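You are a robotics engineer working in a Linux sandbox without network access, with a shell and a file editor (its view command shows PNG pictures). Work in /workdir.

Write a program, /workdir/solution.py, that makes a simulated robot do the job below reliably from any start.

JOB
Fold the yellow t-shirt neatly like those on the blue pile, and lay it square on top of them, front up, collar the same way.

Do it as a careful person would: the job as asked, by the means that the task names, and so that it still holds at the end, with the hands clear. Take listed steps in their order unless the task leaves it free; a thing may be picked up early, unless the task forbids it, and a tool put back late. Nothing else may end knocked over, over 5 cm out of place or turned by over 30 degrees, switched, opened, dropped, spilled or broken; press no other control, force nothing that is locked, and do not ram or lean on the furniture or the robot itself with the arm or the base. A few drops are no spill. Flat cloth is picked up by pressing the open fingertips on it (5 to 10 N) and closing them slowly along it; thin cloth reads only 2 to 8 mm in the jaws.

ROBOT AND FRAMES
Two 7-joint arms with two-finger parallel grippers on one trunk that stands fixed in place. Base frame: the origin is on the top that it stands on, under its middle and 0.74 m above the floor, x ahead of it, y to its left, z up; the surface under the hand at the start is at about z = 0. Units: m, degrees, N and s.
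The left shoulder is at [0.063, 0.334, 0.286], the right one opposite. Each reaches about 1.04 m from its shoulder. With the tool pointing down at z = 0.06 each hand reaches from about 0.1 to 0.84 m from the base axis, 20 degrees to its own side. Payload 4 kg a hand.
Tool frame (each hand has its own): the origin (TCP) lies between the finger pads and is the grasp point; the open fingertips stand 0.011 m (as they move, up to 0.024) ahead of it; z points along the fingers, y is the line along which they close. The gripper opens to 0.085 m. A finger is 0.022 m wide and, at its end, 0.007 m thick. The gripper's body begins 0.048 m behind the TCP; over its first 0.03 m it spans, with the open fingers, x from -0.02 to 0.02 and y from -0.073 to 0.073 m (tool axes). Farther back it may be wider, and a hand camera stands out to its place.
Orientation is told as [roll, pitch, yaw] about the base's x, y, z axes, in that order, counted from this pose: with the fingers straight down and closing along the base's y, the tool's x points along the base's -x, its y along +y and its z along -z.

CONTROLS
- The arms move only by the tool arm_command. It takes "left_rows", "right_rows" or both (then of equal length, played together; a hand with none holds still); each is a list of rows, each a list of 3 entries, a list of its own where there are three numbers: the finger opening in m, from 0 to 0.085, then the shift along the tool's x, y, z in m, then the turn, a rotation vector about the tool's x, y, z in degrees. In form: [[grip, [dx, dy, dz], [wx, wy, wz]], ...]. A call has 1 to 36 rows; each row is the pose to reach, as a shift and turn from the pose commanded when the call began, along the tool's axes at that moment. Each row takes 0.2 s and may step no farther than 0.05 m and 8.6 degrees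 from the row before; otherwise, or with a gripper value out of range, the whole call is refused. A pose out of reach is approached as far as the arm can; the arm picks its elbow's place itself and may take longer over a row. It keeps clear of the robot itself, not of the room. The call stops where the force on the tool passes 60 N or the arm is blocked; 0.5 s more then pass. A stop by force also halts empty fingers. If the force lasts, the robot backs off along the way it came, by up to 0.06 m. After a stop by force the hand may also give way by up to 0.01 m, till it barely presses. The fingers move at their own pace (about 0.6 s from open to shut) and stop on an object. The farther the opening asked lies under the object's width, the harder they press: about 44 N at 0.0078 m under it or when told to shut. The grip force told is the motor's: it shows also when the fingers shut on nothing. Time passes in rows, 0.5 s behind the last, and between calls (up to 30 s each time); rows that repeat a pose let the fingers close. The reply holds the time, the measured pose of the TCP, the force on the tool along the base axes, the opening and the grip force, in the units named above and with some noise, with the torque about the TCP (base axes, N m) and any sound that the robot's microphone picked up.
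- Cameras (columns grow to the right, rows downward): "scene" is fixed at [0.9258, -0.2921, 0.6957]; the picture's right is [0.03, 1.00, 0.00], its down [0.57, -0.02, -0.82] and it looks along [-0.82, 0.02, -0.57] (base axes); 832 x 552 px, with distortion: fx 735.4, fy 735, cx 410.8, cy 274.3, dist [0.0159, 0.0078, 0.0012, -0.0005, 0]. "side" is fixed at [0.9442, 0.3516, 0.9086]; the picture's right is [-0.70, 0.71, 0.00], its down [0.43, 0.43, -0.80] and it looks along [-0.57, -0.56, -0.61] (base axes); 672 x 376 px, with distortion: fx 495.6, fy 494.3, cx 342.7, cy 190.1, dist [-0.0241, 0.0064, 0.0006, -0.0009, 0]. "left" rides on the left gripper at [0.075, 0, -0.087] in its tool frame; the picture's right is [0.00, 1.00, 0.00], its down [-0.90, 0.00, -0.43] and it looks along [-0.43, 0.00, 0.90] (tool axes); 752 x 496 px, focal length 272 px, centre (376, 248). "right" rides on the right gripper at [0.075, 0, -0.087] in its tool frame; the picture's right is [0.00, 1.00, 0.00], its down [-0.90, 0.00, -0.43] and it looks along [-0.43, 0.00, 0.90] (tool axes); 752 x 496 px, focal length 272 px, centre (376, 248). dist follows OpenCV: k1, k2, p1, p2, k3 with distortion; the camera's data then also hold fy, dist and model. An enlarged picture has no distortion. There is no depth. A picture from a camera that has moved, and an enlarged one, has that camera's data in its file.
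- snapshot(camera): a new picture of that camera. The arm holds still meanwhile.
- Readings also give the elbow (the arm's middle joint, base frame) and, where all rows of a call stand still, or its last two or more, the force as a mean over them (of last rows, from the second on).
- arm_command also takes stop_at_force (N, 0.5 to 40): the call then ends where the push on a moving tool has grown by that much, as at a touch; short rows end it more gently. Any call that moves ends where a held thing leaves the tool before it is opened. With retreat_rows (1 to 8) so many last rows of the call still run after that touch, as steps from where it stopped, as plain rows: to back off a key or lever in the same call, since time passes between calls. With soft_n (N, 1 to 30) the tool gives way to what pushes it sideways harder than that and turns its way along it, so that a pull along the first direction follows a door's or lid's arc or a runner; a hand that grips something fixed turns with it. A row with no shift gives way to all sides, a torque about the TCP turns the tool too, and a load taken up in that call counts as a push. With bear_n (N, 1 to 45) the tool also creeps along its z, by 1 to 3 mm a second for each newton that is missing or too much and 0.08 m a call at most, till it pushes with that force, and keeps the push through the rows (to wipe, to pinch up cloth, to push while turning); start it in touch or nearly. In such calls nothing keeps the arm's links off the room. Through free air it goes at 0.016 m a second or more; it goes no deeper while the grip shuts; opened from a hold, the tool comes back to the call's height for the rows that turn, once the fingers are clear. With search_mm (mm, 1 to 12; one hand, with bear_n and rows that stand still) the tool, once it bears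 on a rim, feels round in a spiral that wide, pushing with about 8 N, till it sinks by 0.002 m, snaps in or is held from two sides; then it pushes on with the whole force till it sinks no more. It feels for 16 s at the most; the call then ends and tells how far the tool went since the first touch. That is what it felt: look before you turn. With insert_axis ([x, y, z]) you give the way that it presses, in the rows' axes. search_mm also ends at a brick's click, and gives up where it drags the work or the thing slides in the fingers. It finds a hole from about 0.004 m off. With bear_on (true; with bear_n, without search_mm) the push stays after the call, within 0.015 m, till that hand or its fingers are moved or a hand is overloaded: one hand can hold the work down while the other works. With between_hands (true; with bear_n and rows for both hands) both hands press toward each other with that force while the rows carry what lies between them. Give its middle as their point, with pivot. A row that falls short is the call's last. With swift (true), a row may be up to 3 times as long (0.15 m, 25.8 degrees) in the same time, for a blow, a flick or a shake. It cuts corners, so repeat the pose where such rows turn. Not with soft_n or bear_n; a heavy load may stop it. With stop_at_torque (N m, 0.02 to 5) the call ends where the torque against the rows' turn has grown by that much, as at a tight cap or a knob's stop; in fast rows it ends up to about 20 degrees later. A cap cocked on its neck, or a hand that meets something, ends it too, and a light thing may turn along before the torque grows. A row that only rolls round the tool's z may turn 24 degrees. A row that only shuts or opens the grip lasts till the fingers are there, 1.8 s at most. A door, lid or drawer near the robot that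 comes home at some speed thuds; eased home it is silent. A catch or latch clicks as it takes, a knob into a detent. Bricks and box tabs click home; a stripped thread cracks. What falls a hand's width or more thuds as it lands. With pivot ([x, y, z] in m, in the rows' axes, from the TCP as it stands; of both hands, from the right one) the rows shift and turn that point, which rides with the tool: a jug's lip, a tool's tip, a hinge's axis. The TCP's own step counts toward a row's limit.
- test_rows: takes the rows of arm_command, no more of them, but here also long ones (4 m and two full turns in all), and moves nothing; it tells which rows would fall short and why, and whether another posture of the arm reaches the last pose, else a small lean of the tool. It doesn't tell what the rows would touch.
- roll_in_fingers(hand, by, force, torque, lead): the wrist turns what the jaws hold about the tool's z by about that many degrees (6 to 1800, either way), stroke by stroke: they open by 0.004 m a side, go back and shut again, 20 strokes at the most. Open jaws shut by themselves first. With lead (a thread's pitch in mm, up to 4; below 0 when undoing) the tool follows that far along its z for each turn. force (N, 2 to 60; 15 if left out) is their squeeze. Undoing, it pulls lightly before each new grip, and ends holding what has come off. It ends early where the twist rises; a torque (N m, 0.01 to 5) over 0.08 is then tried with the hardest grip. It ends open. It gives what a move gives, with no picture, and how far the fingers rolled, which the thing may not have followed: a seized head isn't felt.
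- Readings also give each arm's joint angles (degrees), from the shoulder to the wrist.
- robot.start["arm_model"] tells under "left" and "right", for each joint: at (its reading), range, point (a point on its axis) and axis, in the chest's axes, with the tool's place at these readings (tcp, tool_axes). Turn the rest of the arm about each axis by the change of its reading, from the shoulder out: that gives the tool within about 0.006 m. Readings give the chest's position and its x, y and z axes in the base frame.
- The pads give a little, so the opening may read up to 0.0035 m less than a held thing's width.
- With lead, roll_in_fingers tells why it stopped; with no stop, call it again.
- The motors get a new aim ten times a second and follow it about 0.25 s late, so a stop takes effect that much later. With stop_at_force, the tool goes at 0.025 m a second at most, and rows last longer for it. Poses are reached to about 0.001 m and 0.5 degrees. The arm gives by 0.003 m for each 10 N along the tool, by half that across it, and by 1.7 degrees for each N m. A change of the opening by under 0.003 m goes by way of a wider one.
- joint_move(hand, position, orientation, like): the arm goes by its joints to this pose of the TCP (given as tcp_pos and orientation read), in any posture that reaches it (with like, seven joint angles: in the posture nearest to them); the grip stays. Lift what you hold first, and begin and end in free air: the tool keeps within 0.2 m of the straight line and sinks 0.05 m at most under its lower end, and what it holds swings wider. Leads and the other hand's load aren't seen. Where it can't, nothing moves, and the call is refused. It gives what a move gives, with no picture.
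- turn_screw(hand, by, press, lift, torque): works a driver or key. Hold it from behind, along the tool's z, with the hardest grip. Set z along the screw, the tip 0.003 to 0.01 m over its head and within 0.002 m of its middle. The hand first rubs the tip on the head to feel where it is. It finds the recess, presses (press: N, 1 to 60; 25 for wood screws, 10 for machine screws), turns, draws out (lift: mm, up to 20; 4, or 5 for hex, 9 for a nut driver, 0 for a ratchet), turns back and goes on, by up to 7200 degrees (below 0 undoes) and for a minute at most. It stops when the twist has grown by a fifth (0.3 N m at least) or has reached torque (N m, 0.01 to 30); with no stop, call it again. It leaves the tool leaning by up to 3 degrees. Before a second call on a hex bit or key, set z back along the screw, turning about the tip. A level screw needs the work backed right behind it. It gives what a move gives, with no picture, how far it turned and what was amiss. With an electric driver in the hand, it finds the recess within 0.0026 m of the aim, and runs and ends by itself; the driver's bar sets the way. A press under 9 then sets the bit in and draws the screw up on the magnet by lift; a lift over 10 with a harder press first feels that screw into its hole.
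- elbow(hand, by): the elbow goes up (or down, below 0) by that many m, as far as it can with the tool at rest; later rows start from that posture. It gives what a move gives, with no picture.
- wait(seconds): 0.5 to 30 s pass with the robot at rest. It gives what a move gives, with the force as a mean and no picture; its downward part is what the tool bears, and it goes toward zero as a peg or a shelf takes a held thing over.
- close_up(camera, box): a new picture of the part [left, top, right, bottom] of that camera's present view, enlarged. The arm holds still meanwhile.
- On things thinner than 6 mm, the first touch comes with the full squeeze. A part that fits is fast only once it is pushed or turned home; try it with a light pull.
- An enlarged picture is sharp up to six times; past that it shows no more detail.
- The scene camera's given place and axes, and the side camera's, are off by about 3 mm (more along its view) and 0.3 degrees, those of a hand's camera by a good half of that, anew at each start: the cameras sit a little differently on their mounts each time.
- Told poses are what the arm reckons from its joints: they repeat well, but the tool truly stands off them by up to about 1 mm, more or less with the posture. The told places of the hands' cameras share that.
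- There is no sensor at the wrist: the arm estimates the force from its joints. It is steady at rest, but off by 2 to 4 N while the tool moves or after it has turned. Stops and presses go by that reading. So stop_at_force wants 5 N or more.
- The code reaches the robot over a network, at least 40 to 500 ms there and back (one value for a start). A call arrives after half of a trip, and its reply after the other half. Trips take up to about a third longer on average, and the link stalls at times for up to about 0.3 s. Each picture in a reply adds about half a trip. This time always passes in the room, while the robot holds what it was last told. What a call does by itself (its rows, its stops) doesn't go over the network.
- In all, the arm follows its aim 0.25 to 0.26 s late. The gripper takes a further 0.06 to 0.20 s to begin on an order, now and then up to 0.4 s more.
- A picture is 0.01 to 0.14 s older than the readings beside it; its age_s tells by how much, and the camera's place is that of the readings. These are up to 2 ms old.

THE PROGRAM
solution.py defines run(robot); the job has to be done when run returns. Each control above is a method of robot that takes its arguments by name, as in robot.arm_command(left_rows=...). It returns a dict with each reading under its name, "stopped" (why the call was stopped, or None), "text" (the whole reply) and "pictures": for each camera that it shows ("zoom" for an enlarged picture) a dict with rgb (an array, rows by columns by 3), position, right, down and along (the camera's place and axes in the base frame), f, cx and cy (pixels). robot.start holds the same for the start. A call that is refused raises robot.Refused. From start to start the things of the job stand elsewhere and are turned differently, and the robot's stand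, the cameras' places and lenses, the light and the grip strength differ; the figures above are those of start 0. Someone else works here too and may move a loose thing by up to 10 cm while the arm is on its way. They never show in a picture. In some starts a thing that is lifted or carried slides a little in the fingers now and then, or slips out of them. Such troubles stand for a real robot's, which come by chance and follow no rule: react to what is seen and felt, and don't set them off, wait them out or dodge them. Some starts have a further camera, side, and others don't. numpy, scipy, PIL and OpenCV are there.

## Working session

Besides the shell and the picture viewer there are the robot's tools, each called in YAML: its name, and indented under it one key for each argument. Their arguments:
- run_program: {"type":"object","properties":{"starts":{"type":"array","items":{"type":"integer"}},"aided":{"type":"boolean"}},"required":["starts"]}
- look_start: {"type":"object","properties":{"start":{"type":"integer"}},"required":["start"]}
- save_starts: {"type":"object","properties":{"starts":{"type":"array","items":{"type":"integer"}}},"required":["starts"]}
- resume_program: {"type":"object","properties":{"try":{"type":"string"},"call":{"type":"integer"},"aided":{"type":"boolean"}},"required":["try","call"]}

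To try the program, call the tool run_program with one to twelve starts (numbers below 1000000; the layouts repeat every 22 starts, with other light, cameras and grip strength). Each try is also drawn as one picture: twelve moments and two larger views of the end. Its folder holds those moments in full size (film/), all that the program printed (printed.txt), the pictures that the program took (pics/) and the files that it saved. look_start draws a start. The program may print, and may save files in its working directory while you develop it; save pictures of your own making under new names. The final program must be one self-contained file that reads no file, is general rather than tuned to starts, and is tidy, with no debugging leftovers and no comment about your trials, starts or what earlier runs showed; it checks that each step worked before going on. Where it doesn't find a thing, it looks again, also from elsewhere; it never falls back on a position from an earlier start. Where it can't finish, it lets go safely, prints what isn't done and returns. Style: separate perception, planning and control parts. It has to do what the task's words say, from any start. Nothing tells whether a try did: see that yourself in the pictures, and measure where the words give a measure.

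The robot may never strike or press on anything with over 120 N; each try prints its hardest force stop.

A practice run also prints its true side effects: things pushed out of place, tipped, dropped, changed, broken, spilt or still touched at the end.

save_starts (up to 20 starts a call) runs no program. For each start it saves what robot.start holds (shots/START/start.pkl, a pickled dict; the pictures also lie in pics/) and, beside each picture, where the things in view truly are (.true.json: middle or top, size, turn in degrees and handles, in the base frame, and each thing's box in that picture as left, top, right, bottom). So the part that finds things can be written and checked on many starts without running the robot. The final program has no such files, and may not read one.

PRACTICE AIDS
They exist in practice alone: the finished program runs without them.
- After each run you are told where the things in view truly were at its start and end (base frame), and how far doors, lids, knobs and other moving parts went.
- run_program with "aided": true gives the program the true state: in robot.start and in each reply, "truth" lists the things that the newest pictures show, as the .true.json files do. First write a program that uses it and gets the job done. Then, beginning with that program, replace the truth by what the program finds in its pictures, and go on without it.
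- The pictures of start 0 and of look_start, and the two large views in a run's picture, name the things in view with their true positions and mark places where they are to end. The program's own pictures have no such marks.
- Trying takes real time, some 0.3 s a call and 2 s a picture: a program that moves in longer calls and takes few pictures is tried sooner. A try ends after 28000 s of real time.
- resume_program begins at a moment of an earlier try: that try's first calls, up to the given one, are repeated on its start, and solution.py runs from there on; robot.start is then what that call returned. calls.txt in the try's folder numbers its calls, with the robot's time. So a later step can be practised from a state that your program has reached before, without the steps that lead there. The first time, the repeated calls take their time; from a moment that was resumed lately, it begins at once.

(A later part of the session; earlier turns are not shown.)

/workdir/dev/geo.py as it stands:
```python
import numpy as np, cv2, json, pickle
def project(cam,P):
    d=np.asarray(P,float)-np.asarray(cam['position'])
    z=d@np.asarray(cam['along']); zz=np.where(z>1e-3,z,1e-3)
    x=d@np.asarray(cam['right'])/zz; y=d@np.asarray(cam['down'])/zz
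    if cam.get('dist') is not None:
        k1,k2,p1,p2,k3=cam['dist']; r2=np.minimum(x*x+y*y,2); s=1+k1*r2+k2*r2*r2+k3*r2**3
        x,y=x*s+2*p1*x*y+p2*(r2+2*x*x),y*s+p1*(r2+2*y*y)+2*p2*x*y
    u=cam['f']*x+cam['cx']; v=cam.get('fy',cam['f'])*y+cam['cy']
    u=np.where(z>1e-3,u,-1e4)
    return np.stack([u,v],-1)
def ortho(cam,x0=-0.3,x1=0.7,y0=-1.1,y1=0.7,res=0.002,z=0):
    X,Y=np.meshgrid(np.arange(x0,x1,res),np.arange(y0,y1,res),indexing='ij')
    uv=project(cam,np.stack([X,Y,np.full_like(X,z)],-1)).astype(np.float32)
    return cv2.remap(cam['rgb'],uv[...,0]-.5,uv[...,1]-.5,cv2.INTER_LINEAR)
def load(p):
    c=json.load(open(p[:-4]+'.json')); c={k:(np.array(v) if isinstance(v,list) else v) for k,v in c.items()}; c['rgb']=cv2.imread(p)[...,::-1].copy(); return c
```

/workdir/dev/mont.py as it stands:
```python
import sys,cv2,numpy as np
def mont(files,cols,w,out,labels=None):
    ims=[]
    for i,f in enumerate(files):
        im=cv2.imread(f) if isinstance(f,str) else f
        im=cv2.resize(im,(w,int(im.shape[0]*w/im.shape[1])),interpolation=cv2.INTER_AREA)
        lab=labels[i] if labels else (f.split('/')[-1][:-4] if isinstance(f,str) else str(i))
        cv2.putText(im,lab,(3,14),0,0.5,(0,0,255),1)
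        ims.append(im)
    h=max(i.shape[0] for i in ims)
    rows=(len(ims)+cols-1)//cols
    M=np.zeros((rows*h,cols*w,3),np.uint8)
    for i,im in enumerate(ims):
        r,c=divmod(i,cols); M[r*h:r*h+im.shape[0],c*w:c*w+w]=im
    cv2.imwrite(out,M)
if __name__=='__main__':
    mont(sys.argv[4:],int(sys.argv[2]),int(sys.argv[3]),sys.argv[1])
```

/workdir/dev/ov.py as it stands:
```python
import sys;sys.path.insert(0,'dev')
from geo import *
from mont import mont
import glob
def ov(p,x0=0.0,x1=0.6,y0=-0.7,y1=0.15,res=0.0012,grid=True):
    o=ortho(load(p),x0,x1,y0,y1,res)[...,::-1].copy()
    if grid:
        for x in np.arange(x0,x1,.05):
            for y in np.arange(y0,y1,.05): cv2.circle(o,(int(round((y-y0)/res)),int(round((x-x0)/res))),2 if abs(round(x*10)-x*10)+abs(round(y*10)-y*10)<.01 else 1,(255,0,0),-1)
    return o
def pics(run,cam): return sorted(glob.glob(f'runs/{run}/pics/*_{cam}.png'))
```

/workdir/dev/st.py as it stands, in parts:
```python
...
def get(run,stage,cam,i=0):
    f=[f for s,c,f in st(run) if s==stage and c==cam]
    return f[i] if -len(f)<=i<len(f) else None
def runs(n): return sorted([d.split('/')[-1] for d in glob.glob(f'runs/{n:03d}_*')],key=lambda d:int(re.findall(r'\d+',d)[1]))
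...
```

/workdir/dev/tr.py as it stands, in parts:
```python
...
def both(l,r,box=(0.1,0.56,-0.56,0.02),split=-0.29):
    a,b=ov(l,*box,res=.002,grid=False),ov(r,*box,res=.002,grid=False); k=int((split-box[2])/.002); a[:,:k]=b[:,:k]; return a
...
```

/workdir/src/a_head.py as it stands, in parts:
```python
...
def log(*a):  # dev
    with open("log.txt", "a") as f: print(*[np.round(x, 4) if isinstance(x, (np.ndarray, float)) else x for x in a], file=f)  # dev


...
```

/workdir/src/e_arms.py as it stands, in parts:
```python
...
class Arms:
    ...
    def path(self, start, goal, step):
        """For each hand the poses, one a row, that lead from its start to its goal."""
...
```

```bash
cd /workdir; cat src/c_kin.py src/d_plan.py
```

```text
# ---------------------------------------------------------------------------
# Planning: poses and reach
# ---------------------------------------------------------------------------

SHUT, AJAR, OPEN = 0.0, 0.04, 0.085
FINGERTIP = 0.024
FINGERS_DOWN = np.diag([-1.0, 1.0, -1.0])
UPRIGHT = (0.0, 0.0)


def tilt(lean):
    return Rotation.from_rotvec([lean[1], -lean[0], 0.0], degrees=True).as_matrix()


@dataclass
class Pose:
    """A pose of a tool. Its camera looks towards the yaw and its jaws close across that.

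    The lean is a vector in degrees: the way that the fingers point off the vertical.
    """
    position: np.ndarray
    yaw: float
    grip: float = SHUT
    lean: np.ndarray = UPRIGHT

    def __post_init__(self):
        self.position, self.lean = np.array(self.position, float), np.array(self.lean, float)

    @property
    def axes(self):
        return tilt(self.lean) @ Rotation.from_euler("z", self.yaw, degrees=True).as_matrix() @ FINGERS_DOWN

    @property
    def fingertips(self):
        return self.position + FINGERTIP * self.axes[:, 2]

    def with_fingertips_at(self, point):
        return self.shifted(point - self.fingertips)

    def shifted(self, shift):
        return replace(self, position=self.position + shift)

    def towards(self, other, share):
        return Pose(*(a + share * (b - a) for a, b in zip(vars(self).values(), vars(other).values())))


class Chain:
    """The kinematics of one arm."""

    def __init__(self, model, chest):
        self.rest = np.array(model["at"], float)
        self.ranges = np.array(model["range"], float)
        self.points = np.array(model["point"]) + chest
        self.axes = np.array([direction(np.array(axis, float)) for axis in model["axis"]])
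        self.tcp = np.array(model["tcp"]) + chest
        self.tool = Rotation.from_matrix(np.array(model["tool_axes"]).T).as_matrix()
        self.shoulder = np.r_[self.points[0, :2], self.points[1, 2]]
        self.upper_arm = norm(self.points[3] - self.points[1])
        self.forearm = norm(self.points[5] - self.points[3])
        self.hand = norm(self.tcp - self.points[5])

    def forward(self, joints):
        """The tool's position and axes, and each joint's place and axis."""
        turns = Rotation.from_rotvec(self.axes * np.radians(joints - self.rest)[:, None]).as_matrix()
        rotation, shift = np.eye(3), np.zeros(3)
        points, axes = [], []
        for turn, point, axis in zip(turns, self.points, self.axes):
            points.append(rotation @ point + shift)
            axes.append(rotation @ axis)
            shift = shift + rotation @ (point - turn @ point)
            rotation = rotation @ turn
        return rotation @ self.tcp + shift, rotation @ self.tool, np.array(points), np.array(axes)

    def bearing(self, pose):
        """The heading from the shoulder to the wrist."""
        return heading(pose.position - self.hand * pose.axes[:, 2] - self.shoulder)

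    def posture(self, pose):
        """Joint angles for the pose with the elbow up."""
        goal = pose.axes
        seeds = [np.array([self.bearing(pose) * self.axes[0, 2], 25, 0, 95, 0, 60, roll]) for roll in range(-150, 151, 60)]
        joints = min(seeds, key=lambda seed: angle_between(self.forward(seed)[1], goal))
        for _ in range(40):
            position, tool, points, axes = self.forward(joints)
            error = np.r_[pose.position - position, 0.3 * Rotation.from_matrix(goal @ tool.T).as_rotvec()]
            if norm(error) < 3e-4:
                break
            jacobian = np.vstack([np.cross(axes, position - points).T, 0.3 * axes.T])
            jacobian[:, 2] = 0
            step = np.degrees(jacobian.T @ np.linalg.solve(jacobian @ jacobian.T + 1e-4 * np.eye(6), error))
            joints = np.clip(joints + step * 20 / max(np.abs(step).max(), 20), *self.ranges.T)
        self.residual = norm(error)  # dev
        return joints

    def at_ease(self, position, leans):
        """Which of these leans leave the elbow and the wrist well inside their ranges."""
        size = np.radians(norm(leans, axis=1))
        fingers = np.c_[np.radians(leans) * np.sinc(size / np.pi)[:, None], -np.cos(size)]
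        wrist = position - self.hand * fingers - self.shoulder
        reach, radius = norm(wrist, axis=1), norm(wrist[:, :2], axis=1)
        cosine = (reach ** 2 + self.forearm ** 2 - self.upper_arm ** 2) / (2 * reach * self.forearm)
        slope = np.arctan2(wrist[:, 2], radius) - np.arccos(np.clip(cosine, -1, 1))
        forearm = np.c_[wrist[:, :2] * (np.cos(slope) / radius)[:, None], np.sin(slope)]
        return ((reach > 0.258) & (radius > 0.2) & (reach < self.upper_arm + self.forearm - 0.02)
                & ((forearm * fingers).sum(1) > np.cos(np.radians(108))))

    def leaned(self, pose, level_jaws=False):
        """The pose leaning just as much more as the arm needs to reach it, or None."""
        offset = (pose.position - self.shoulder)[:2]
        way = direction(offset) * (1 if norm(offset) > 0.4 or pose.position[2] > 0.45 else -1)
        if level_jaws:
            way = unit(pose.yaw) * np.sign(unit(pose.yaw) @ way)
        leans = pose.lean + np.arange(0, 60, 0.5)[:, None] * way
        reached = self.at_ease(pose.position, leans)
        return replace(pose, lean=leans[np.argmax(reached)]) if reached.any() else None


# ---------------------------------------------------------------------------
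# Planning: looks, pinches and the ways of the hands
# ---------------------------------------------------------------------------

INSET = 0.014
CORNER_INSET = 0.02
FINGER_WIDTH = 0.022
SLEEVE_HOLD = (0.223, 0.325)
HEM_HOLD = (HALF_BODY - INSET, CORNER_INSET)
SIDE_HOLD_SPAN = 0.314
FOLD_LOOP = 0.033


def view_pose(chain, target, height):
    """A pose from which the hand's camera sees the table round the target."""
    sideways = target[1] - chain.shoulder[1]
    x = max(target[0] + 0.015, chain.shoulder[0] + np.sqrt(max(0.28 ** 2 - sideways ** 2, 0.15 ** 2)))
    return Pose([x, target[1], height], 180, OPEN, (np.degrees(np.arctan2(target[0] + 0.015 - x, height + 0.09)), 0))


@dataclass
class Pinch:
    """A grip on the cloth just inside an edge: out is the heading off the cloth, level the height of its support."""
    point: np.ndarray
    out: float
    yaw: float
    lean: np.ndarray = UPRIGHT
    level: float = 0.0
    opening: float = AJAR

    def pose(self, height, grip):
        """The pose with the lowest edge of the shut fingertips this far over the support."""
        slant = np.radians(norm(self.lean))
        point = self.point + 0.006 * np.sin(2 * slant) * direction(np.array(self.lean))
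        tips = at(point, self.level + height + FINGER_WIDTH / 2 * np.sin(slant))
        return Pose(tips, self.yaw, grip, self.lean).with_fingertips_at(tips)

    def approach(self):
        """Down onto the cloth, a light press, then shut."""
        return [self.pose(height, grip) for height, grip in (
            (0.01, self.opening), (0.004, self.opening), (-0.0025, self.opening), (0.0, SHUT), (0.0, SHUT))]


def plan_pinch(chain, point, out, yaw_near, leeway=30, lean=0.0, level=0.0):
    """The most upright pinch across the edge that the arm reaches with both fingertips down, or None."""
    options = []
    for turn in range(-leeway, leeway + 1, 5):
        yaw = nearest_turn(heading(out) + 90, yaw_near, 180) + turn
        pinch = Pinch(point, heading(out) + turn, yaw, lean * unit(yaw), level)
        for _ in range(3):
            pose = chain.leaned(pinch.pose(0.0, SHUT), level_jaws=True)
            if pose is None:
                break
            pinch.lean = pose.lean
        if pose and 15 < yaw - chain.bearing(pose) < 345 and -55 < pinch.lean @ unit(yaw) < 25:
            options.append((abs(turn) + 2 * norm(pinch.lean), turn, pinch))
    return min(options)[2] if options else None


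def cuff_point(cuff):
    return cuff.tip + CORNER_INSET * cuff.along - INSET * cuff.out


def first_hold(chain, cloth, wanted, edge, pile):
    """A pinch on a shirt that lies anyhow, near the wanted point if there is one, and whether it takes a sleeve."""
    def pinch_at(point, out):
        on_pile = pile.beyond(point[None]).max() < 0.015
        if 0.14 < point[0] < edge - 0.005:
            return plan_pinch(chain, point, out, 140, 90, level=pile.height if on_pile else 0.0)
        return None

    far = norm(cloth.outline - cloth.centre, axis=1) if wanted is None else -norm(cloth.outline - wanted, axis=1)
    ends = cloth.outline[np.argsort(-far)]
    for cuff in find_cuffs(cloth):
        log("cuff", cuff)  # dev
        if cuff.score > -1.0 and (wanted is None or norm(cuff.tip - ends[0]) < 0.12):
            pinch = pinch_at(cuff_point(cuff), cuff.out)
            if pinch:
                return pinch, True
    for end in ends[::5]:
        out = direction(end - cloth.centre)
        pinch = pinch_at(end - CORNER_INSET * out, out)
        if pinch:
            return pinch, False
    return None, False


def fold_legs(pinches, hinge, out, height, start=0):
    """The way on which the hands turn a flap over the line through the hinge; out points to the flap."""
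    legs = []
    for angle in (angle for angle in (25, 55, 90, 125, 155, 180) if angle >= start):
        leg, share = {}, angle / 180
        for hand, pinch in pinches.items():
            length = (pinch.point - hinge) @ out
            swing = 2 * nearest_turn(heading(out) - pinch.out, 0)
            lean = np.array(pinch.lean) * (1 - share * max(0, 1 - 20 / max(norm(pinch.lean), 1)))
            tips = at(pinch.point - length * (1 - np.cos(np.radians(angle))) * out,
                      height * min(2 * share, 1) + 0.75 * length * np.sin(np.radians(angle)))
            leg[hand] = Pose(tips, pinch.yaw + share * swing, SHUT, lean).with_fingertips_at(tips)
        legs.append(leg)
    return legs


class Workplace:
    """The free part of the table to the right of the pile, and the ways of the hands over it."""

    def __init__(self, edge, pile, right_shoulder):
        self.edge = edge
        self.end = min(pile.corners()[:, 1].min() - 0.028, 0.1)
        self.middle = np.array([edge - 0.17, self.end - 0.28])
        self.near_fold_x = min(edge - 0.22, 0.23)
        self.half_fold_y = min(self.end - 0.02, 0.0)
        # The first fold runs far enough in for the far sleeve to lie on the table, but clear of the right arm's foot.
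        hinge = max(edge - 0.335, right_shoulder[0] + 0.05)
        collar = min(self.end - 0.025, -0.055)
        self.far_side = Side(np.array([hinge + pile.width / 2 + HALF_BODY, collar - LENGTH - 0.015]), unit(90), unit(0))

    def draw_out(self):
        """The right hand lifts the shirt by one point and trails it down along the table."""
        return [{RIGHT: Pose([self.middle[0], self.end - back, z], 180)}
                for back, z in ((0.03, 0.56), (0.03, 0.56), (0.05, 0.5), (0.2, 0.29), (0.38, 0.13), (0.5, 0.06))]

    def spread_by_sleeves(self):
        """Both hands hang the shirt in front of the table and draw it in over the edge."""
        return [{LEFT: Pose([self.edge + x, self.middle[1] + 0.21, z], 180, SHUT, (0, -lean)),
                 RIGHT: Pose([self.edge + x, self.middle[1] - 0.21, z], 180)}
                for x, z, lean in ((-0.12, 0.2, 0), (0.02, 0.43, 10), (0.05, 0.3, 10), (-0.15, 0.26, 20), (-0.27, 0.2, 28))]

    def turn_over(self, span=0.3, rise=-0.04, lean=0, high=0.22):
        """Hanging from one side, at first with its collar low, the shirt is drawn in over the table's edge."""
        def leg(x, z, hem_rise):
            sleeve = np.array([x, goal[1] + 0.14 * (x - goal[0]), z])
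            offset = np.array([ahead, -np.sqrt(span ** 2 - ahead ** 2 - hem_rise ** 2), hem_rise])
            return {LEFT: Pose(sleeve, 98, SHUT, (-12 if x < 0.25 else 0, lean)), RIGHT: Pose(sleeve + offset, 98)}

        ahead = 0.065 + 0.6 * (rise + 0.04)
        goal = self.far_side.point(HALF_BODY - 0.25, SLEEVE_HOLD[1])
        lift = {LEFT: Pose([self.edge - 0.2, self.end - 0.04, 0.36], 150, SHUT, (0, -20)),
                RIGHT: Pose([self.edge - 0.02, self.end - 0.26, 0.3], 135)}
        return [lift, leg(self.edge + 0.02, 0.44, 0.03), leg(self.edge + 0.05, high + 0.02, 0.14), leg(self.edge + 0.02, high + 0.02, rise),
                leg(self.edge - 0.12, high, rise), leg(goal[0], 0.186, rise)]

    def set_down(self, hands):
        """Hands that hold the shirt bring all of it over the table and lower it."""
        sideways = {LEFT: 0.12, RIGHT: -0.12}
        return [{hand: Pose([self.edge - 0.22, self.middle[1] + sideways[hand] + y, z], 135) for hand in hands}
                for y, z in ((0.1, 0.42), (-0.05, 0.12))]


class EndHold:
    """Both hands side by side at the upper end of a folded shirt, each pinching all its layers near a corner."""

    def __init__(self, box, cloth, inset, opening):
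        self.box = box
        self.offsets = {LEFT: max(box.width / 2 - 0.025, 0.066), RIGHT: -max(box.width / 2 - 0.025, 0.066)}
        self.pinches = {hand: Pinch(cloth.rim(box.point(0, left), box.up) - inset * box.up, heading(box.up),
                                    nearest_turn(heading(box.up) + 90, 180), self.lean(hand, box.up, 10), 0.0015, opening)
                        for hand, left in self.offsets.items()}
        self.middle = np.mean([pinch.point for pinch in self.pinches.values()], axis=0)

    def lean(self, hand, up, backwards):
        """The hands lean apart to make room for each other."""
        return -9 * np.sign(self.offsets[hand]) * normal(up) - backwards * up

    def leg(self, middle, z, turn=0.0, backwards=10.0):
        """The hands with the point between their fingertips here, turned about it since they took hold."""
        up = unit(heading(self.box.up) + turn)
        poses = {}
        for hand, pinch in self.pinches.items():
            tips = at(middle + self.offsets[hand] * normal(up) + (pinch.point - self.middle) @ self.box.up * up, z)
            lean = self.lean(hand, up, backwards)
            if hand == LEFT:
                lean = lean + (0, np.interp(tips[1], (-0.3, -0.05), (-38, 0)) * min(z / 0.02, 1))
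            poses[hand] = Pose(tips, pinch.yaw + turn, SHUT, lean).with_fingertips_at(tips)
        return poses


def half_fold_legs(hold, length, fold_y):
    """The shoulders are lifted, the hem is drawn after them, and they are laid back over it to give this length."""
    strip = hold.box
    flap = length - 0.048
    hem_part = (hold.middle - strip.point(-strip.length / 2, 0)) @ strip.up - 0.02 - FOLD_LOOP - flap
    fold = strip.point(hem_part - strip.length / 2, 0)
    fold = fold + max(fold_y - fold[1], 0) * strip.up
    arc = ((0, 0.18), (-0.4, 0.168), (-0.7, 0.13), (-0.92, 0.075), (-1, 0.03))
    if VARIANT[0]: arc = ((0, 0.165), (-0.35, 0.14), (-0.7, 0.09), (-0.92, 0.05), (-1, 0.03))  # dev
    return [hold.leg(hold.middle + 0.01 * strip.up, 0.07), hold.leg(fold + (flap - 0.085) * strip.up, 0.18),
            *(hold.leg(fold + share * flap * strip.up, z, 0, 0) for share, z in arc)]


def pile_legs(hold, collar_end, pile):
    """The bundle is lifted by its fold, turned, and drawn onto the pile over the pile's collar end."""
    turn = nearest_turn(heading(-pile.up) - heading(hold.box.up), 0)
    length = (hold.middle - collar_end) @ hold.box.up
    hanging = length - 0.015
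    behind = pile.point(pile.length / 2 + 0.03, 0)
    goal = pile.point((length + 0.018) / 2 - hanging, 0)
    return [hold.leg(hold.middle, 0.1),
            *(hold.leg(hold.middle + share * (behind - hold.middle), pile.height + hanging + 0.025, spin * turn)
              for share, spin in ((0.05, 0.25), (0.3, 0.6), (0.6, 0.9), (1, 1))),
            hold.leg(behind, pile.height + hanging - 0.035, turn), hold.leg(goal, pile.height + 0.012, turn)]
```

```bash
cd /workdir; cat src/e_arms.py src/f_job.py
```

```text
# ---------------------------------------------------------------------------
# Control: the arms
# ---------------------------------------------------------------------------

class Setback(Exception):
    """A step did not work out."""


class Arms:
    """Moves the tools through poses and keeps track of where they are."""

    ROW_SHIFT, ROW_TURN, ROWS_PER_CALL = 0.048, 8.4, 36

    def __init__(self, robot):
        self.robot = robot
        self.readings = robot.start
        chest = np.array(robot.start["chest position"])
        self.chains = {hand: Chain(robot.start["arm_model"][hand], chest) for hand in HANDS}
        self.poses = {hand: self.measured(hand, min(self.gap(hand), OPEN)) for hand in HANDS}

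    def gap(self, hand):
        return self.readings[f"{hand}_finger_gap"]

    def holds(self, hand):
        return self.poses[hand].grip == SHUT and self.gap(hand) > 0.0002

    def measured(self, hand, grip):
        axes = Rotation.from_euler("xyz", self.readings[f"{hand}_orientation"], degrees=True).as_matrix() @ FINGERS_DOWN
        lean = unit(heading(axes[:, 2])) * np.degrees(np.arctan2(norm(axes[:2, 2]), -axes[2, 2]))
        pose = Pose(self.readings[f"{hand}_tcp_pos"], heading(-(tilt(lean).T @ axes)[:, 0]), grip, lean)
        chain, joints = self.chains[hand], self.readings[f"{hand}_joint angles"]
        return replace(pose, yaw=nearest_turn(pose.yaw, chain.bearing(pose) + 180 + joints[6] * chain.axes[0, 2]))

    def reachable(self, hand, pose):
        return self.chains[hand].leaned(pose) or pose

    def picture(self, hand):
        reply = self.robot.snapshot(camera=hand)
        log("PIC", STAGE[0], hand)  # dev
        for t in reply.get("truth", []):  # dev
            if "yellow" in t["name"]: log("    truth", {k: v for k, v in t.items() if k not in ("name", "box")})  # dev
        return {**reply["pictures"][hand], "shut": hand in HANDS and self.poses[hand].grip == SHUT}

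    def path(self, start, goal, step):
        """For each hand the poses, one a row, that lead from its start to its goal."""
        count = max(1, *(int(np.ceil(max(norm(goal[hand].position - start[hand].position) / step,
                                         abs(goal[hand].yaw - start[hand].yaw) / self.ROW_TURN))) for hand in start))
        while count < 150:
            path = {hand: [self.reachable(hand, start[hand].towards(goal[hand], row / count))
                           for row in range(1, count)] + [goal[hand]] for hand in start}
            if all(angle_between(a.axes, b.axes) <= self.ROW_TURN
                   for hand in start for a, b in zip([start[hand]] + path[hand], path[hand])):
                return path
            count += 1 + count // 8
        raise Setback("the arms cannot follow the way")

    def move(self, *legs, step=ROW_SHIFT):
        """Passes through the legs, each a pose for one hand or both."""
        start = {hand: self.poses[hand] for hand in HANDS if any(hand in leg for leg in legs)}
        paths = {hand: [] for hand in start}
        for leg in legs:
            goal = {hand: self.reachable(hand, leg[hand]) if hand in leg else start[hand] for hand in start}
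            for hand, poses in self.path(start, goal, step).items():
                paths[hand] += poses
            start = goal
        for first in range(0, max(map(len, paths.values())), self.ROWS_PER_CALL):
            self.play({hand: poses[first:first + self.ROWS_PER_CALL] for hand, poses in paths.items()})

    def rows(self, hand, poses):
        origin, back = self.poses[hand].position, self.poses[hand].axes.T
        return [[float(np.clip(pose.grip, SHUT, OPEN)), (back @ (pose.position - origin)).tolist(),
                 Rotation.from_matrix(back @ pose.axes).as_rotvec(degrees=True).tolist()] for pose in poses]

    def play(self, paths):
        self.readings = self.robot.arm_command(**{f"{hand}_rows": self.rows(hand, paths[hand]) for hand in paths})
        goals = {hand: poses[-1] for hand, poses in paths.items()}
        self.poses.update(goals); self.report("rows %d" % max(map(len, paths.values())))  # dev
        reached = {hand: self.measured(hand, goal.grip) for hand, goal in goals.items()}
        short = any(norm(reached[hand].position - goal.position) > 0.02 for hand, goal in goals.items())
        if self.readings["stopped"] or short or "out of reach" in self.readings["text"]:
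            self.poses.update(reached)
            raise Setback(f"a move ended early ({self.readings['stopped'] or 'out of reach'})")
        self.poses.update(goals)

    def swing(self, hand, pose):
        """Brings an empty hand to the pose by way of its joints, with the elbow up."""
        pose = replace(self.reachable(hand, pose), grip=self.poses[hand].grip)
        orientation = Rotation.from_matrix(pose.axes @ FINGERS_DOWN).as_euler("xyz", degrees=True)
        try:
            self.readings = self.robot.joint_move(hand=hand, position=pose.position.tolist(),
                                                  orientation=orientation.tolist(),
                                                  like=self.chains[hand].posture(pose).tolist())
        except self.robot.Refused:
            log("swing refused", traceback.format_exc()[-300:])  # dev
            self.move({hand: pose})
        else:
            self.poses[hand] = self.measured(hand, pose.grip) if self.readings["stopped"] else pose
            self.report("swing")  # dev

    def report(self, tag):  # dev
        r = self.readings  # dev
        who = "/".join(f.name for f in traceback.extract_stack()[:-1] if f.filename == __file__ and f.name not in ("run", "play", "move"))  # dev
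        log(f"[{who} {tag}] t={r['clock']:.1f} wall={time.time() - T0:.0f}" + (f" STOP={r['stopped']}" if r["stopped"] else ""))  # dev
        for h in HANDS:  # dev
            log("   ", h[0], np.array(r[h + "_tcp_pos"]), "yaw %.0f" % self.poses[h].yaw, np.round(self.poses[h].lean), "F", r[h + "_ft_force"], "gap", r[h + "_finger_gap"], r[h + "_grasp_force"], "q", np.round(r[h + "_joint angles"]).astype(int), "err %.4f" % norm(self.poses[h].position - r[h + "_tcp_pos"]))  # dev
        extra = [l for l in r["text"].split("\n") if l and not l.startswith(("left_", "right_", "chest", "clock")) and "joints allow" not in l]  # dev
        if extra: log("    NOTE", extra)  # dev


# ---------------------------------------------------------------------------
# Control: the job
# ---------------------------------------------------------------------------

class Missed(Setback):
    """A step failed before it disturbed the shirt, so it can simply be tried again."""


class Job:
    def __init__(self, robot):
        self.arms = Arms(robot)
        self.chains = self.arms.chains
        self.start_pictures = [robot.start["pictures"][hand] for hand in HANDS if hand in robot.start["pictures"]]
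        self.edge = self.pile = self.place = self.expected = None
        self.next_hold = None

    # Looking

    def view(self, hand, target, height):
        """A picture of the table round the target, taken with the other hand out of the way unless it holds on."""
        other = RIGHT if hand == LEFT else LEFT
        leg = {hand: view_pose(self.chains[hand], target, height)}
        if self.arms.poses[other].grip != SHUT:
            y = max(target[1] + 0.35, 0.1) if other == LEFT else min(target[1] - 0.35, -0.3)
            leg[other] = Pose([0.36, y, 0.33], 180, OPEN)
        self.arms.move(leg)
        return self.arms.picture(hand)

    def cloth_in(self, picture, level=CLOTH_LEVEL):
        cloth = Cloth(TopView(picture, level), self.edge)
        if not cloth.found:
            raise Setback("the shirt is not where it should be")
        return cloth

    def look(self, hand, target, height, level=CLOTH_LEVEL):
        """The shirt near the target; a second look is taken if the first one does not show all of it."""
        cloth = self.cloth_in(self.view(hand, target, height), level)
        if not cloth.whole and norm(cloth.centre - target) > 0.03:
            cloth = self.cloth_in(self.view(hand, cloth.centre, max(height, 0.42)), level)
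        return cloth

    def survey(self):
        """Finds the table's edge and measures the pile."""
        self.arms.swing(LEFT, Pose([0.36, 0.2, 0.38], 180, OPEN, (-5, 0)))
        self.arms.swing(RIGHT, Pose([0.36, -0.3, 0.42], 180, OPEN, (-3, 0)))
        pictures = self.start_pictures + [self.arms.picture(hand) for hand in (RIGHT, LEFT)]
        edges = [edge for edge in map(find_table_edge, pictures) if edge]
        pile = measure_pile(pictures)
        for hand, target in ((LEFT, (0.3, 0.0)), (LEFT, (0.3, 0.45)), (LEFT, (0.5, 0.2)), (RIGHT, (0.4, -0.6))):
            if pile and edges:
                break
            pictures.append(self.view(hand, target, 0.42))
            edges += filter(None, [find_table_edge(pictures[-1])])
            pile = measure_pile(pictures)
        if not (pile and edges):
            raise Missed("the pile or the table's edge is not to be seen")
        pictures.append(self.view(LEFT, pile.centre, 0.33))
        self.edge, self.pile = np.median(edges), measure_pile(pictures)
        log("edge", edges, "pile", self.pile)  # dev

    def locate_pile(self):
        for shift in ((0, 0), (0, 0.12), (0.08, -0.1), (-0.08, 0)):
            pile = find_pile(self.view(LEFT, self.pile.centre + shift, 0.38), self.pile.height)
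            if pile and pile.length * pile.width > 0.85 * self.pile.length * self.pile.width:
                self.pile = pile
                log("pile", pile)  # dev
                return True
        return False

    def find_shirt(self):
        for hand, target in ((RIGHT, self.place.middle), (RIGHT, (0.3, -0.65)), (LEFT, self.pile.centre)):
            cloth = Cloth(TopView(self.view(hand, target, 0.42)), self.edge)
            if cloth.found:
                return self.look(RIGHT, cloth.centre, 0.28 if cloth.area < 0.05 else 0.42)
        raise Missed("the shirt is not to be seen")

    # Gripping

    def pinch(self, cloth, pinches):
        """Takes hold of the cloth, after a last look whether it still lies as it did."""
        if not all(pinches.values()):
            raise Setback("the place to grip is out of reach")
        log("pinch", pinches)  # dev
        self.arms.move({hand: pinch.pose(0.1, pinch.opening) for hand, pinch in pinches.items()})
        hand, pinch = list(pinches.items())[-1]
        if not cloth.unmoved_at(pinch.point, TopView(self.arms.picture(hand), cloth.view.level)):
            raise Missed("the shirt has moved")
        self.arms.move(*(dict(zip(pinches, poses)) for poses in zip(*(pinch.approach() for pinch in pinches.values()))))
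        if not all(map(self.arms.holds, pinches)):
            self.release(pinches)
            raise Missed("the fingers shut on nothing")

    def carry(self, *legs, **options):
        self.arms.move(*legs, **options)
        if any(self.arms.poses[hand].grip == SHUT and not self.arms.holds(hand) for hand in HANDS):
            raise Setback("the shirt slipped out of the fingers")

    def release(self, hands, away=(0, 0)):
        opened = {hand: replace(self.arms.poses[hand], grip=AJAR) for hand in hands}
        self.arms.move(opened, *({hand: pose.shifted(at(away, z)) for hand, pose in opened.items()} for z in (0.02, 0.11)))

    def let_go(self):
        """Lays down whatever is held and takes both hands up and clear."""
        holding = [hand for hand in HANDS if self.arms.holds(hand)]
        for hand in HANDS:
            if hand not in holding[-1:]:
                with suppress(Setback):
                    self.release([hand])
                self.arms.swing(hand, Pose([0.36, 0.25 if hand == LEFT else -0.65, 0.33], 180))
        for hand in holding[-1:]:
            with suppress(Setback):
                self.arms.move(*self.place.set_down([hand]))
            with suppress(Setback):
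                self.release([hand])
            self.arms.swing(hand, Pose([0.36, self.arms.poses[hand].position[1], 0.33], 180))

    # The steps

    def take_sleeve(self):
        """Draws the shirt out along the table, by one end after the other, until the right hand has a sleeve."""
        self.place = Workplace(self.edge, self.pile, self.chains[RIGHT].shoulder)
        for _ in range(6):
            cloth = self.find_shirt()
            pinch, is_sleeve = first_hold(self.chains[RIGHT], cloth, self.next_hold, self.edge, self.pile)
            self.pinch(cloth, {RIGHT: pinch})
            self.next_hold = None
            self.locate_pile()
            self.place = Workplace(self.edge, self.pile, self.chains[RIGHT].shoulder)
            aside = Pose([0.36, self.place.end + 0.28, 0.33], 180, OPEN)
            self.carry({RIGHT: pinch.pose(0.18, SHUT), LEFT: aside}, *self.place.draw_out())
            if is_sleeve:
                return
            self.release([RIGHT])
            self.next_hold = np.array([self.place.middle[0], self.place.end])
        raise Setback("no sleeve came free")

    def spread(self):
        """Takes the other sleeve too and lays the body out flat."""
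        cloth = self.cloth_in(self.view(LEFT, self.place.middle + (0, 0.15), 0.25))
        cuff = find_far_cuff(cloth, self.arms.poses[RIGHT].position[:2])
        log("far cuff", cuff)  # dev
        self.pinch(cloth, {LEFT: plan_pinch(self.chains[LEFT], cuff_point(cuff), cuff.out, 170)})
        self.carry(*self.place.spread_by_sleeves())
        self.release([RIGHT])

    def turn_over(self):
        """Takes the hem corner under the held sleeve and lays the shirt face down."""
        cloth = self.cloth_in(self.view(RIGHT, self.place.middle + (0.08, 0), 0.28))
        hem = find_hem(cloth, unit(0))
        log("hem", hem)  # dev
        if not hem or norm(hem[1].corner - self.arms.poses[LEFT].position[:2]) < 0.13:
            raise Setback("the hem does not lie straight")
        self.pinch(cloth, {RIGHT: plan_pinch(self.chains[RIGHT], hem[1].point(*HEM_HOLD), hem[1].out, 180)})
        import itertools  # dev
        V = list(itertools.product((0.265, 0.283, 0.3), (-0.07, -0.03, 0.01), (0, -28), (0.22, 0.13)))  # dev
        for i, k in enumerate(np.random.default_rng(int(self.pile.length * 1e7)).permutation(len(V))[:4]):  # dev
            log("TRIAL", V[k]); legs = self.place.turn_over(*V[k])  # dev
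            if i: legs[0] = {h: self.arms.poses[h].shifted([0.15, 0, 0.2]) for h in HANDS}  # dev
            self.carry(*legs); STAGE[0] = "trial"; self.arms.picture(LEFT); self.arms.picture(RIGHT)  # dev
        raise Setback("done")  # dev
        self.carry(*self.place.turn_over())

    def far_side(self, cloth):
        side = find_side(cloth, self.place.far_side.up, self.place.far_side.out)
        log("side", side, "want", self.place.far_side)  # dev
        if not side or cloth.print_shows:
            raise Setback("the shirt does not lie flat on its face")
        return side

    def fold_near_side(self):
        """Draws the shirt in until the far sleeve is on the table, then lays the held side over the back."""
        goal = self.place.far_side
        side = self.far_side(self.cloth_in(self.arms.picture(LEFT)))
        for _ in range(3):
            at_hem, at_sleeve = ((side.point(HALF_BODY, up) - goal.corner) @ goal.out for up in (0.0, 0.3))
            log("drag", at_hem, at_sleeve)  # dev
            if at_sleeve < 0.008:
                break
            pull = min(at_sleeve, 0.06) * np.array([-0.5, 0, 0.9])
            self.carry({hand: self.arms.poses[hand].shifted(pull) for hand in HANDS})
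            side = self.far_side(self.cloth_in(self.arms.picture(LEFT)))
        held = {hand: Pinch(side.point(-across, up), heading(-side.out) + slant, heading(side.up) + slant, lean)
                for hand, (across, up), slant, lean in ((LEFT, SLEEVE_HOLD, 30, (-5, -10)), (RIGHT, HEM_HOLD, 0, UPRIGHT))}
        self.carry(*fold_legs(held, side.point(-self.pile.width / 2, 0), -side.out, 0.012, start=90), step=0.035)
        self.release(HANDS, 0.015 * side.out)

    def fold_far_side(self):
        """Pulls the shirt clear of the robot by its far side and lays that side over the back."""
        cloth = self.look(RIGHT, self.place.far_side.point(0.07, LENGTH / 2), 0.42)
        side = self.far_side(cloth)
        cuff = find_sleeve(cloth, side)
        widths = np.array([norm(cloth.rim(side.point(0, up), -side.out) - side.point(0, up)) for up in np.linspace(0.04, 0.34, 7)])
        log("cuff", cuff, cuff and side.coordinates(cuff.tip), "half widths", widths)  # dev
        if not cuff or np.abs(widths - self.pile.width / 2).max() > 0.045:
            raise Setback("the first fold is not straight")
        overhang = cuff_point(cuff)[0] - (self.edge - 0.008)
        on_table = cuff_point(cuff) + np.clip(overhang / max(-cuff.along[0], 0.1), 0, CUFF / 2) * cuff.along
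        pinches = {LEFT: plan_pinch(self.chains[LEFT], on_table, cuff.out, 90),
                   RIGHT: plan_pinch(self.chains[RIGHT], side.point(*HEM_HOLD), side.out, 90)}
        self.pinch(cloth, pinches)
        goal = Side(np.array([self.place.near_fold_x + widths.mean() + HALF_BODY, side.point(0, 0)[1]]), unit(90), unit(0))
        goal.corner[0] = max(goal.corner[0], side.corner[0], side.point(HALF_BODY, 0.3)[0])
        turn = 90 - heading(side.up)
        pulled = {hand: replace(pinch, point=goal.point(*side.coordinates(pinch.point)), out=pinch.out + turn,
                                yaw=pinch.yaw + turn) for hand, pinch in pinches.items()}
        hinge = goal.point(self.pile.width / 2 + 0.014 + 0.6 * (self.pile.width / 2 - widths.mean()), 0)
        self.carry({hand: pinch.pose(0.012, SHUT) for hand, pinch in pulled.items()},
                   *fold_legs(pulled, hinge, goal.out, 0.016), step=0.035)
        self.release(HANDS, -0.015 * goal.out)
        self.expected = goal.point(0, LENGTH / 2)

    def fold_in_half(self):
        """Lays the chest over the hem, which brings the front up."""
        cloth = self.look(RIGHT, self.expected, 0.33, 0.008)
        strip = fitted_box(cloth, unit(90))
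        log("strip", strip, strip.beyond(cloth.outline))  # dev
        if abs(strip.width - self.pile.width) > 0.04 or abs(strip.length - LENGTH) > 0.05:
            raise Setback("the sides are not folded to the pile's width")
        hold = EndHold(strip, cloth, 0.018, 0.05)
        self.pinch(cloth, hold.pinches)
        legs = half_fold_legs(hold, self.pile.length, self.place.half_fold_y)
        self.carry(*legs[:4], step=0.04)
        self.arms.picture("scene")  # dev
        self.carry(*legs[4:], step=0.04)
        self.expected = np.mean([self.arms.poses[hand].fingertips[:2] for hand in HANDS], axis=0) + 0.07 * strip.up
        self.release(HANDS)

    def lay_on_pile(self):
        if not self.locate_pile():
            raise Missed("the pile is not to be seen")
        cloth = self.look(RIGHT, self.expected, 0.28, 0.012)
        bundle = fitted_box(cloth, unit(90))
        log("bundle", bundle, bundle.beyond(cloth.outline))  # dev
        self.arms.picture("scene")  # dev
        hold = EndHold(bundle, cloth, 0.012, 0.055)
        hold = EndHold(bundle, cloth, *VARIANT[1])  # dev
        self.pinch(cloth, hold.pinches)
        legs = pile_legs(hold, bundle.point(-bundle.length / 2 - bundle.beyond(cloth.outline)[1], 0), self.pile)
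        self.carry(*legs[:2], step=0.04)
        self.arms.picture("scene")  # dev
        self.carry(*legs[2:], step=0.03)
        self.release(HANDS)

    def check(self):
        cloth = self.look(LEFT, self.pile.centre, 0.33, self.pile.height + 0.01)
        log("result", self.pile.beyond(cloth.outline), fitted_box(cloth, self.pile.up), cloth.print_shows)  # dev
        self.arms.picture("scene")  # dev


def run(robot):
    if RESUME: robot.start.update(RESUME["start"]); robot.start.setdefault("pictures", {})  # dev
    job = Job(robot)
    global VARIANT  # dev
    k = int(robot.start["pictures"]["scene"]["f"] * 10) if "scene" in robot.start["pictures"] else 0  # dev
    VARIANT = (k % 2, [(0.012, 0.055), (0.008, 0.04)][k // 2 % 2])  # dev
    log("variant", VARIANT)  # dev
    steps = [job.survey, job.take_sleeve, job.spread, job.turn_over, job.fold_near_side, job.fold_far_side,
             job.fold_in_half, job.lay_on_pile, job.check]
    index = setbacks = 0
    if RESUME:  # dev
        index, job.edge, job.expected = RESUME["index"], RESUME["edge"], np.array(RESUME["expected"])  # dev
        job.pile = Box(*(np.array(v) if isinstance(v, list) else v for v in RESUME["pile"]))  # dev
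        job.place = Workplace(job.edge, job.pile, job.chains[RIGHT].shoulder)  # dev
        job.arms.poses = {h: Pose(*p) for h, p in RESUME["poses"].items()}  # dev
        VARIANT = RESUME.get("variant") or VARIANT  # dev
    while index < len(steps):
        try:
            log("=====", steps[index].__name__); STAGE[0] = steps[index].__name__  # dev
            if job.pile: log("STATE", repr(dict(index=index, clock=job.arms.readings["clock"], edge=float(job.edge), pile=[np.array(v).tolist() for v in vars(job.pile).values()], expected=np.array(job.expected).tolist(), poses={h: [np.array(v).tolist() for v in vars(p).values()] for h, p in job.arms.poses.items()})))  # dev
            steps[index]()
            index += 1
        except Setback as setback:
            print(f"Setback in {steps[index].__name__}: {setback}.")
            log(f"Setback in {steps[index].__name__}: {setback}.")  # dev
            setbacks += 1
            if not isinstance(setback, Missed) or setbacks > 3: return  # dev
        except Exception: log(traceback.format_exc()); print("CRASH"); return  # dev
```

```bash
cd /workdir; ls dev runs | head -150; cat dev/mock.py; cat dev/st.py; cat dev/tr.py
```

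```text
dev:
base.py
e1.py
e2.py
e3.py
e4.py
ed.py
geo.py
m.png
m2.png
mock.py
mont.py
ov.py
src_008
st.py
t.py
t2.py
tr.py

runs:
003_start0
004_start0
004_start1
004_start3
004_start5
005_start0
005_start11
005_start12
005_start13
005_start2
005_start20
005_start3
005_start7
006_start0
006_start1
006_start16
006_start17
006_start18
006_start20
006_start21
006_start3
006_start4
006_start6
006_start7
006_start9
007_start17
007_start20
007_start3
008_start22
008_start23
008_start24
008_start25
008_start26
008_start27
008_start28
008_start29
008_start38
008_start39
008_start42
008_start43
010_start44
010_start45
010_start46
010_start47
010_start48
010_start49
010_start50
010_start51
010_start60
010_start61
010_start62
010_start64
011_start47
011_start52
011_start53
011_start54
011_start55
011_start56
011_start57
011_start58
011_start59
011_start60
011_start63
011_start64
"""Kinematic stand-in for the robot with scripted cloth pictures, to catch coding errors offline."""
import pickle, json, sys, traceback, os, cv2
import numpy as np
from scipy.spatial.transform import Rotation
sys.path.insert(0,'/workdir'); sys.path.insert(0,'/workdir/dev')
import solution as S
from ov import pics, load
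DOWN=np.diag([-1.,1,-1])
class Refused(Exception): pass
HALF=[(.16,0),(.16,.245),(.197,.252),(.245,.335),(.15,.39),(.055,.425),(.03,.412)]
SHIRT=np.array(HALF+[(-a,b) for a,b in HALF[::-1]])
LAY={0:(.52,.125),1:(.47,.125),3:(.47,.275),4:(.42,.075),6:(.52,.025),7:(.52,.325),9:(.47,.275),16:(.42,.125),17:(.42,.175),18:(.47,.275),20:(.47,.025),21:(.47,.225)}
def place(poly,o,ang):
    u=S.unit(ang); return np.array(o)+np.outer(np.array(poly)[:,1],u)-np.outer(np.array(poly)[:,0],S.normal(u))
def rect(w,a,b): return [(-w,a),(w,a),(w,b-.012),(.055,b),(.03,b-.012),(-.03,b-.012),(-.055,b),(-w,b-.012)]
class Mock:
    Refused=Refused
    def __init__(s,n):
        s.n=n; s.E,s.Yp=LAY[n]; s.start=pickle.load(open(f'shots/{n}/start.pkl','rb'))
        s.real={h:[load(p) for p in pics(f'006_start{n}',h)] for h in S.HANDS}
        s.st=dict(s.start); s.t=0; s.count={}; s.worst={}
        s.p={h:np.array(s.start[h+'_tcp_pos']) for h in S.HANDS}
        s.R={h:Rotation.from_euler('xyz',s.start[h+'_orientation'],degrees=True).as_matrix()@DOWN for h in S.HANDS}
        s.g={h:.085 for h in S.HANDS}
        s.C={h:S.Chain(s.start['arm_model'][h],np.array(s.start['chest position'])) for h in S.HANDS}
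        s.q={h:s.ik(h)[0] for h in S.HANDS}
    def reply(s,note=''):
        r=dict(s.st); r['clock']=s.t; r['text']=note
        for h in s.p:
            r[h+'_tcp_pos']=s.p[h].tolist(); r[h+'_orientation']=Rotation.from_matrix(s.R[h]@DOWN).as_euler('xyz',degrees=True).tolist(); r[h+'_finger_gap']=max(s.g[h],.008)
            r[h+'_joint angles']=s.q[h].tolist()
        return r
    def ik(s,h):
        class P: position=s.p[h]; axes=s.R[h]
        return s.C[h].posture(P), s.C[h].residual
    def spheres(s,h):
        p,R,pts,_=s.C[h].forward(s.q[h]); sh=s.C[h].shoulder
        seg=[(sh*[1,1,0],sh,.046),(sh,pts[3],.045),(pts[3],pts[5],.042),(pts[5],p-.1*R[:,2],.042),(p-.07*R[:,2]+.045*R[:,1],p-.07*R[:,2]-.045*R[:,1],.022),(p+R@[.075,-.012,-.095],p+R@[.075,.012,-.095],.02),(p+R@[.055,-.025,-.2],p+R@[.055,.025,-.2],.022)]
        return np.array([[*(a+t*(b-a)),r] for a,b,r in seg for t in np.linspace(0,1,12)])
    def stage(s):
        f=sys._getframe(); out=None
        while f:
            if f.f_code.co_name in STAGES: out=f.f_code.co_name; s.job=f.f_locals['self']
            f=f.f_back
        return out
    def note(s,k,v):
        k=(s.stage(),k); s.worst[k]=min(s.worst.get(k,9),v)
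    def arm_command(s,left_rows=None,right_rows=None,swift=False,**k):
        note=''; rows={h:r for h,r in (('left',left_rows),('right',right_rows)) if r}
        p0,R0=dict(s.p),dict(s.R); n=len(left_rows or right_rows); assert n<=36 and all(len(r)==n for r in rows.values())
        for i in range(n):
            for h in rows:
                g,d,w=rows[h][i]; assert 0<=g<=.085
                p=p0[h]+R0[h]@d; R=R0[h]@Rotation.from_rotvec(w,degrees=True).as_matrix()
                m=3 if swift else 1
                if np.linalg.norm(p-s.p[h])>.05*m or S.angle_between(R,s.R[h])>8.6*m: raise Refused(f'{h} row {i} {np.linalg.norm(p-s.p[h])} {S.angle_between(R,s.R[h])}')
                s.p[h],s.R[h],s.g[h]=p,R,g
                q,e=s.ik(h)
                if e>.002 or abs(q[6]-s.q[h][6])>90: print(f'  {s.n} {s.stage()} IK {h} row {i} {np.round(p,2)} {np.round(q)} {e:.3f}')
                s.q[h]=q
            A,B=s.spheres('left'),s.spheres('right'); AB=np.r_[A[12:],B[12:]]
            s.note('arms',(np.linalg.norm(A[:,None,:3]-B[None,:,:3],axis=2)-A[:,None,3]-B[None,:,3]).min())
            s.note('pole',(np.linalg.norm(AB[:,:2],axis=1)-AB[:,3]).min()-.015)
            s.note('bracket',(np.linalg.norm(AB[:,:3]-np.clip(AB[:,:3],[-.05,-.03,0],[.075,.03,.09]),axis=1)-AB[:,3]).min())
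            s.note('table',(AB[:,2]-AB[:,3]).min())
        s.t+=.2*n+.7
        return s.reply(note)
    def joint_move(s,hand,position,orientation,like=None):
        s.p[hand]=np.array(position); s.R[hand]=Rotation.from_euler('xyz',orientation,degrees=True).as_matrix()@DOWN; s.t+=8; s.q[hand]=s.ik(hand)[0]
        return s.reply()
    def elbow(s,hand,by): return s.reply()
    def snapshot(s,camera):
        s.t+=.3; r={'pictures':{camera:None}}; st=s.stage()
        if camera not in S.HANDS: return r
        s.count[st]=c=s.count.get(st,0)+1
        if st=='take_sleeve' and camera=='right': r['pictures']={camera:s.real['right'][-1]}; return r
        p,R=s.p[camera],s.R[camera]
        pic=dict(position=p+R@[.075,0,-.087],right=R@[0,1,0],down=R@[-.902,0,-.431],along=R@[-.431,0,.902],f=272,cx=376,cy=248)
        im=np.full((496,752,3),150,np.uint8)
        v,u=np.indices((496,752)); g=S.unproject(pic,np.c_[u.ravel(),v.ravel()],0).reshape(496,752,2); im[g[...,0]<s.E]=205
        def draw(P,z,col):
            P=np.concatenate([np.linspace(a,b,8) for a,b in zip(P,np.roll(P,-1,0))])
            cv2.fillPoly(im,[np.int32(np.clip(S.project(pic,np.c_[P,np.full(len(P),z)]),-2e4,2e4)*16)],col,shift=4)
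        draw(place(rect(.0925,-.1145,.1145),(s.E-.18,s.Yp),181),.032,(55,70,120))
        Y=(205,160,55); w=s.job.place; kite=[(0,.22),(.03,.29),(0,.32),(-.03,.29)]
        if st=='spread' and c<3: P=SHIRT.copy(); P[:,1]=np.clip(P[:,1],.17,.37); draw(place(P,(w.middle[0]+.28,w.end-.33),180),.004,Y)
        elif st in('spread','turn_over'): o=(s.E-.05,w.middle[1]); draw(place(SHIRT,o,175),.004,Y); draw(place(kite,o,175),.004,(200,60,50))
        elif st in('fold_near_side','fold_far_side'):
            P=SHIRT.copy(); P[:,0]=np.maximum(P[:,0],-.09)
            draw(place(P,w.far_side.point(.03 if (c,st)==(1,'fold_near_side') else 0,0),S.heading(w.far_side.up)),.004,Y)
        elif st=='fold_in_half':
            if c==1: s.o=s.job.expected-(0,.205)
            draw(place(rect(.095,0,.422),s.o,90),.008,Y)
        elif st=='lay_on_pile':
            if c==1: s.o=s.job.expected+(0,.305)
            draw(place(rect(.095,.195,.422),s.o,-90),.012,Y); draw(place(kite,s.o,-90),.012,(200,60,50))
        elif st=='check': o=(s.E-.18+.308,s.Yp); draw(place(rect(.095,.195,.422),o,180),.052,Y); draw(place(kite,o,180),.052,(200,60,50))
        pic['rgb']=im; r['pictures']={camera:pic}
        if s.save: cv2.imwrite(f'/tmp/mk/{s.t:06.1f}_{st}.png',im[...,::-1])
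        return r
STAGES='survey take_sleeve spread turn_over fold_near_side fold_far_side fold_in_half lay_on_pile check let_go'.split()
if __name__=='__main__':
    os.system('rm -rf /tmp/mk log.txt; mkdir -p /tmp/mk')
    for n in [int(a) for a in sys.argv[1:]] or LAY:
        m=Mock(n); m.save=len(sys.argv)==2; S.run(m)
        print(n,'t=%.0f'%m.t,{k:round(v,3) for k,v in m.worst.items() if v<.03})
"""stage pictures: st(run) -> list of (stage, cam, file)"""
import sys,re,glob,json; sys.path.insert(0,'/workdir/dev'); sys.path.insert(0,'/workdir')
from ov import *
def st(run):
    calls=[l.split() for l in open(f'runs/{run}/calls.txt')]
    times=[float(c[1]) for c in calls if c[3]=='snapshot']
    files=[f for f in sorted(glob.glob(f'runs/{run}/pics/*.png')) if '/000_' not in f]
    L=open(f'runs/{run}/log.txt').read()
    m=re.findall(r'PIC (\w+)',L)
    if not m:
        marks=[(float(t),s) for s,t in re.findall(r'\[(\w+)[^\]]*\] t=([\d.]+)',L)]
        m=[[s for t0,s in marks if t0<=t][-1] for t in times]
    return [(s,f.split('_')[-1][:-4],f) for s,f in zip(m,files)]
def get(run,stage,cam,i=0):
    f=[f for s,c,f in st(run) if s==stage and c==cam]
    return f[i] if -len(f)<=i<len(f) else None
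def runs(n): return sorted([d.split('/')[-1] for d in glob.glob(f'runs/{n:03d}_*')],key=lambda d:int(re.findall(r'\d+',d)[1]))
def show(n,items,box,cols,w,out='dev/m.png',only=None):
    ims=[];lab=[]
    for r in runs(n):
        if only and int(re.findall(r'\d+',r)[1]) not in only: continue
        for it in items:
            f=get(r,*it)
            if f: ims.append(ov(f,*box,res=(box[3]-box[2])/w) if box and it[1] in('left','right') else cv2.imread(f)); lab.append(r[9:]+' '+f.split('/')[-1][:5])
    mont(ims,cols,w,out,lab)
import sys; sys.path.insert(0,'/workdir/dev')
from st import *
def both(l,r,box=(0.1,0.56,-0.56,0.02),split=-0.29):
    a,b=ov(l,*box,res=.002,grid=False),ov(r,*box,res=.002,grid=False); k=int((split-box[2])/.002); a[:,:k]=b[:,:k]; return a
if __name__=='__main__':
  T=[]
  for r in runs(int(sys.argv[1])):
    for i,v in enumerate(re.findall(r'TRIAL (.*)',open(f'runs/{r}/log.txt').read())):
        if get(r,'trial','right',i): T.append((eval(v),r[9:]+'.%d'%i,both(get(r,'trial','left',i),get(r,'trial','right',i))))
  T.sort(key=lambda t:t[:2])
  mont([t[2] for t in T],7,260,'dev/m.png',[t[1]+' '+' '.join(map(str,t[0])).replace('0.','.') for t in T])
```

```bash
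cd /workdir; cat dev/ov.py; python3 - <<'E'
import sys; sys.path.insert(0,'dev')
from tr import *
T=[]
for r in runs(11):
    for i,v in enumerate(re.findall(r'TRIAL (.*)',open(f'runs/{r}/log.txt').read())):
        v=eval(v)
        if get(r,'trial','right',i) and v[2]==0 and v[1]>-0.05: T.append((v,r[9:]+'.%d'%i,both(get(r,'trial','left',i),get(r,'trial','right',i))))
T.sort(key=lambda t:t[:2])
mont([t[2] for t in T],5,290,'dev/m.png',[t[1]+' '+' '.join(map(str,t[0])).replace('0.','.') for t in T])
E
```

```text
import sys;sys.path.insert(0,'dev')
from geo import *
from mont import mont
import glob
def ov(p,x0=0.0,x1=0.6,y0=-0.7,y1=0.15,res=0.0012,grid=True):
    o=ortho(load(p),x0,x1,y0,y1,res)[...,::-1].copy()
    if grid:
        for x in np.arange(x0,x1,.05):
            for y in np.arange(y0,y1,.05): cv2.circle(o,(int(round((y-y0)/res)),int(round((x-x0)/res))),2 if abs(round(x*10)-x*10)+abs(round(y*10)-y*10)<.01 else 1,(255,0,0),-1)
    return o
def pics(run,cam): return sorted(glob.glob(f'runs/{run}/pics/*_{cam}.png'))
```

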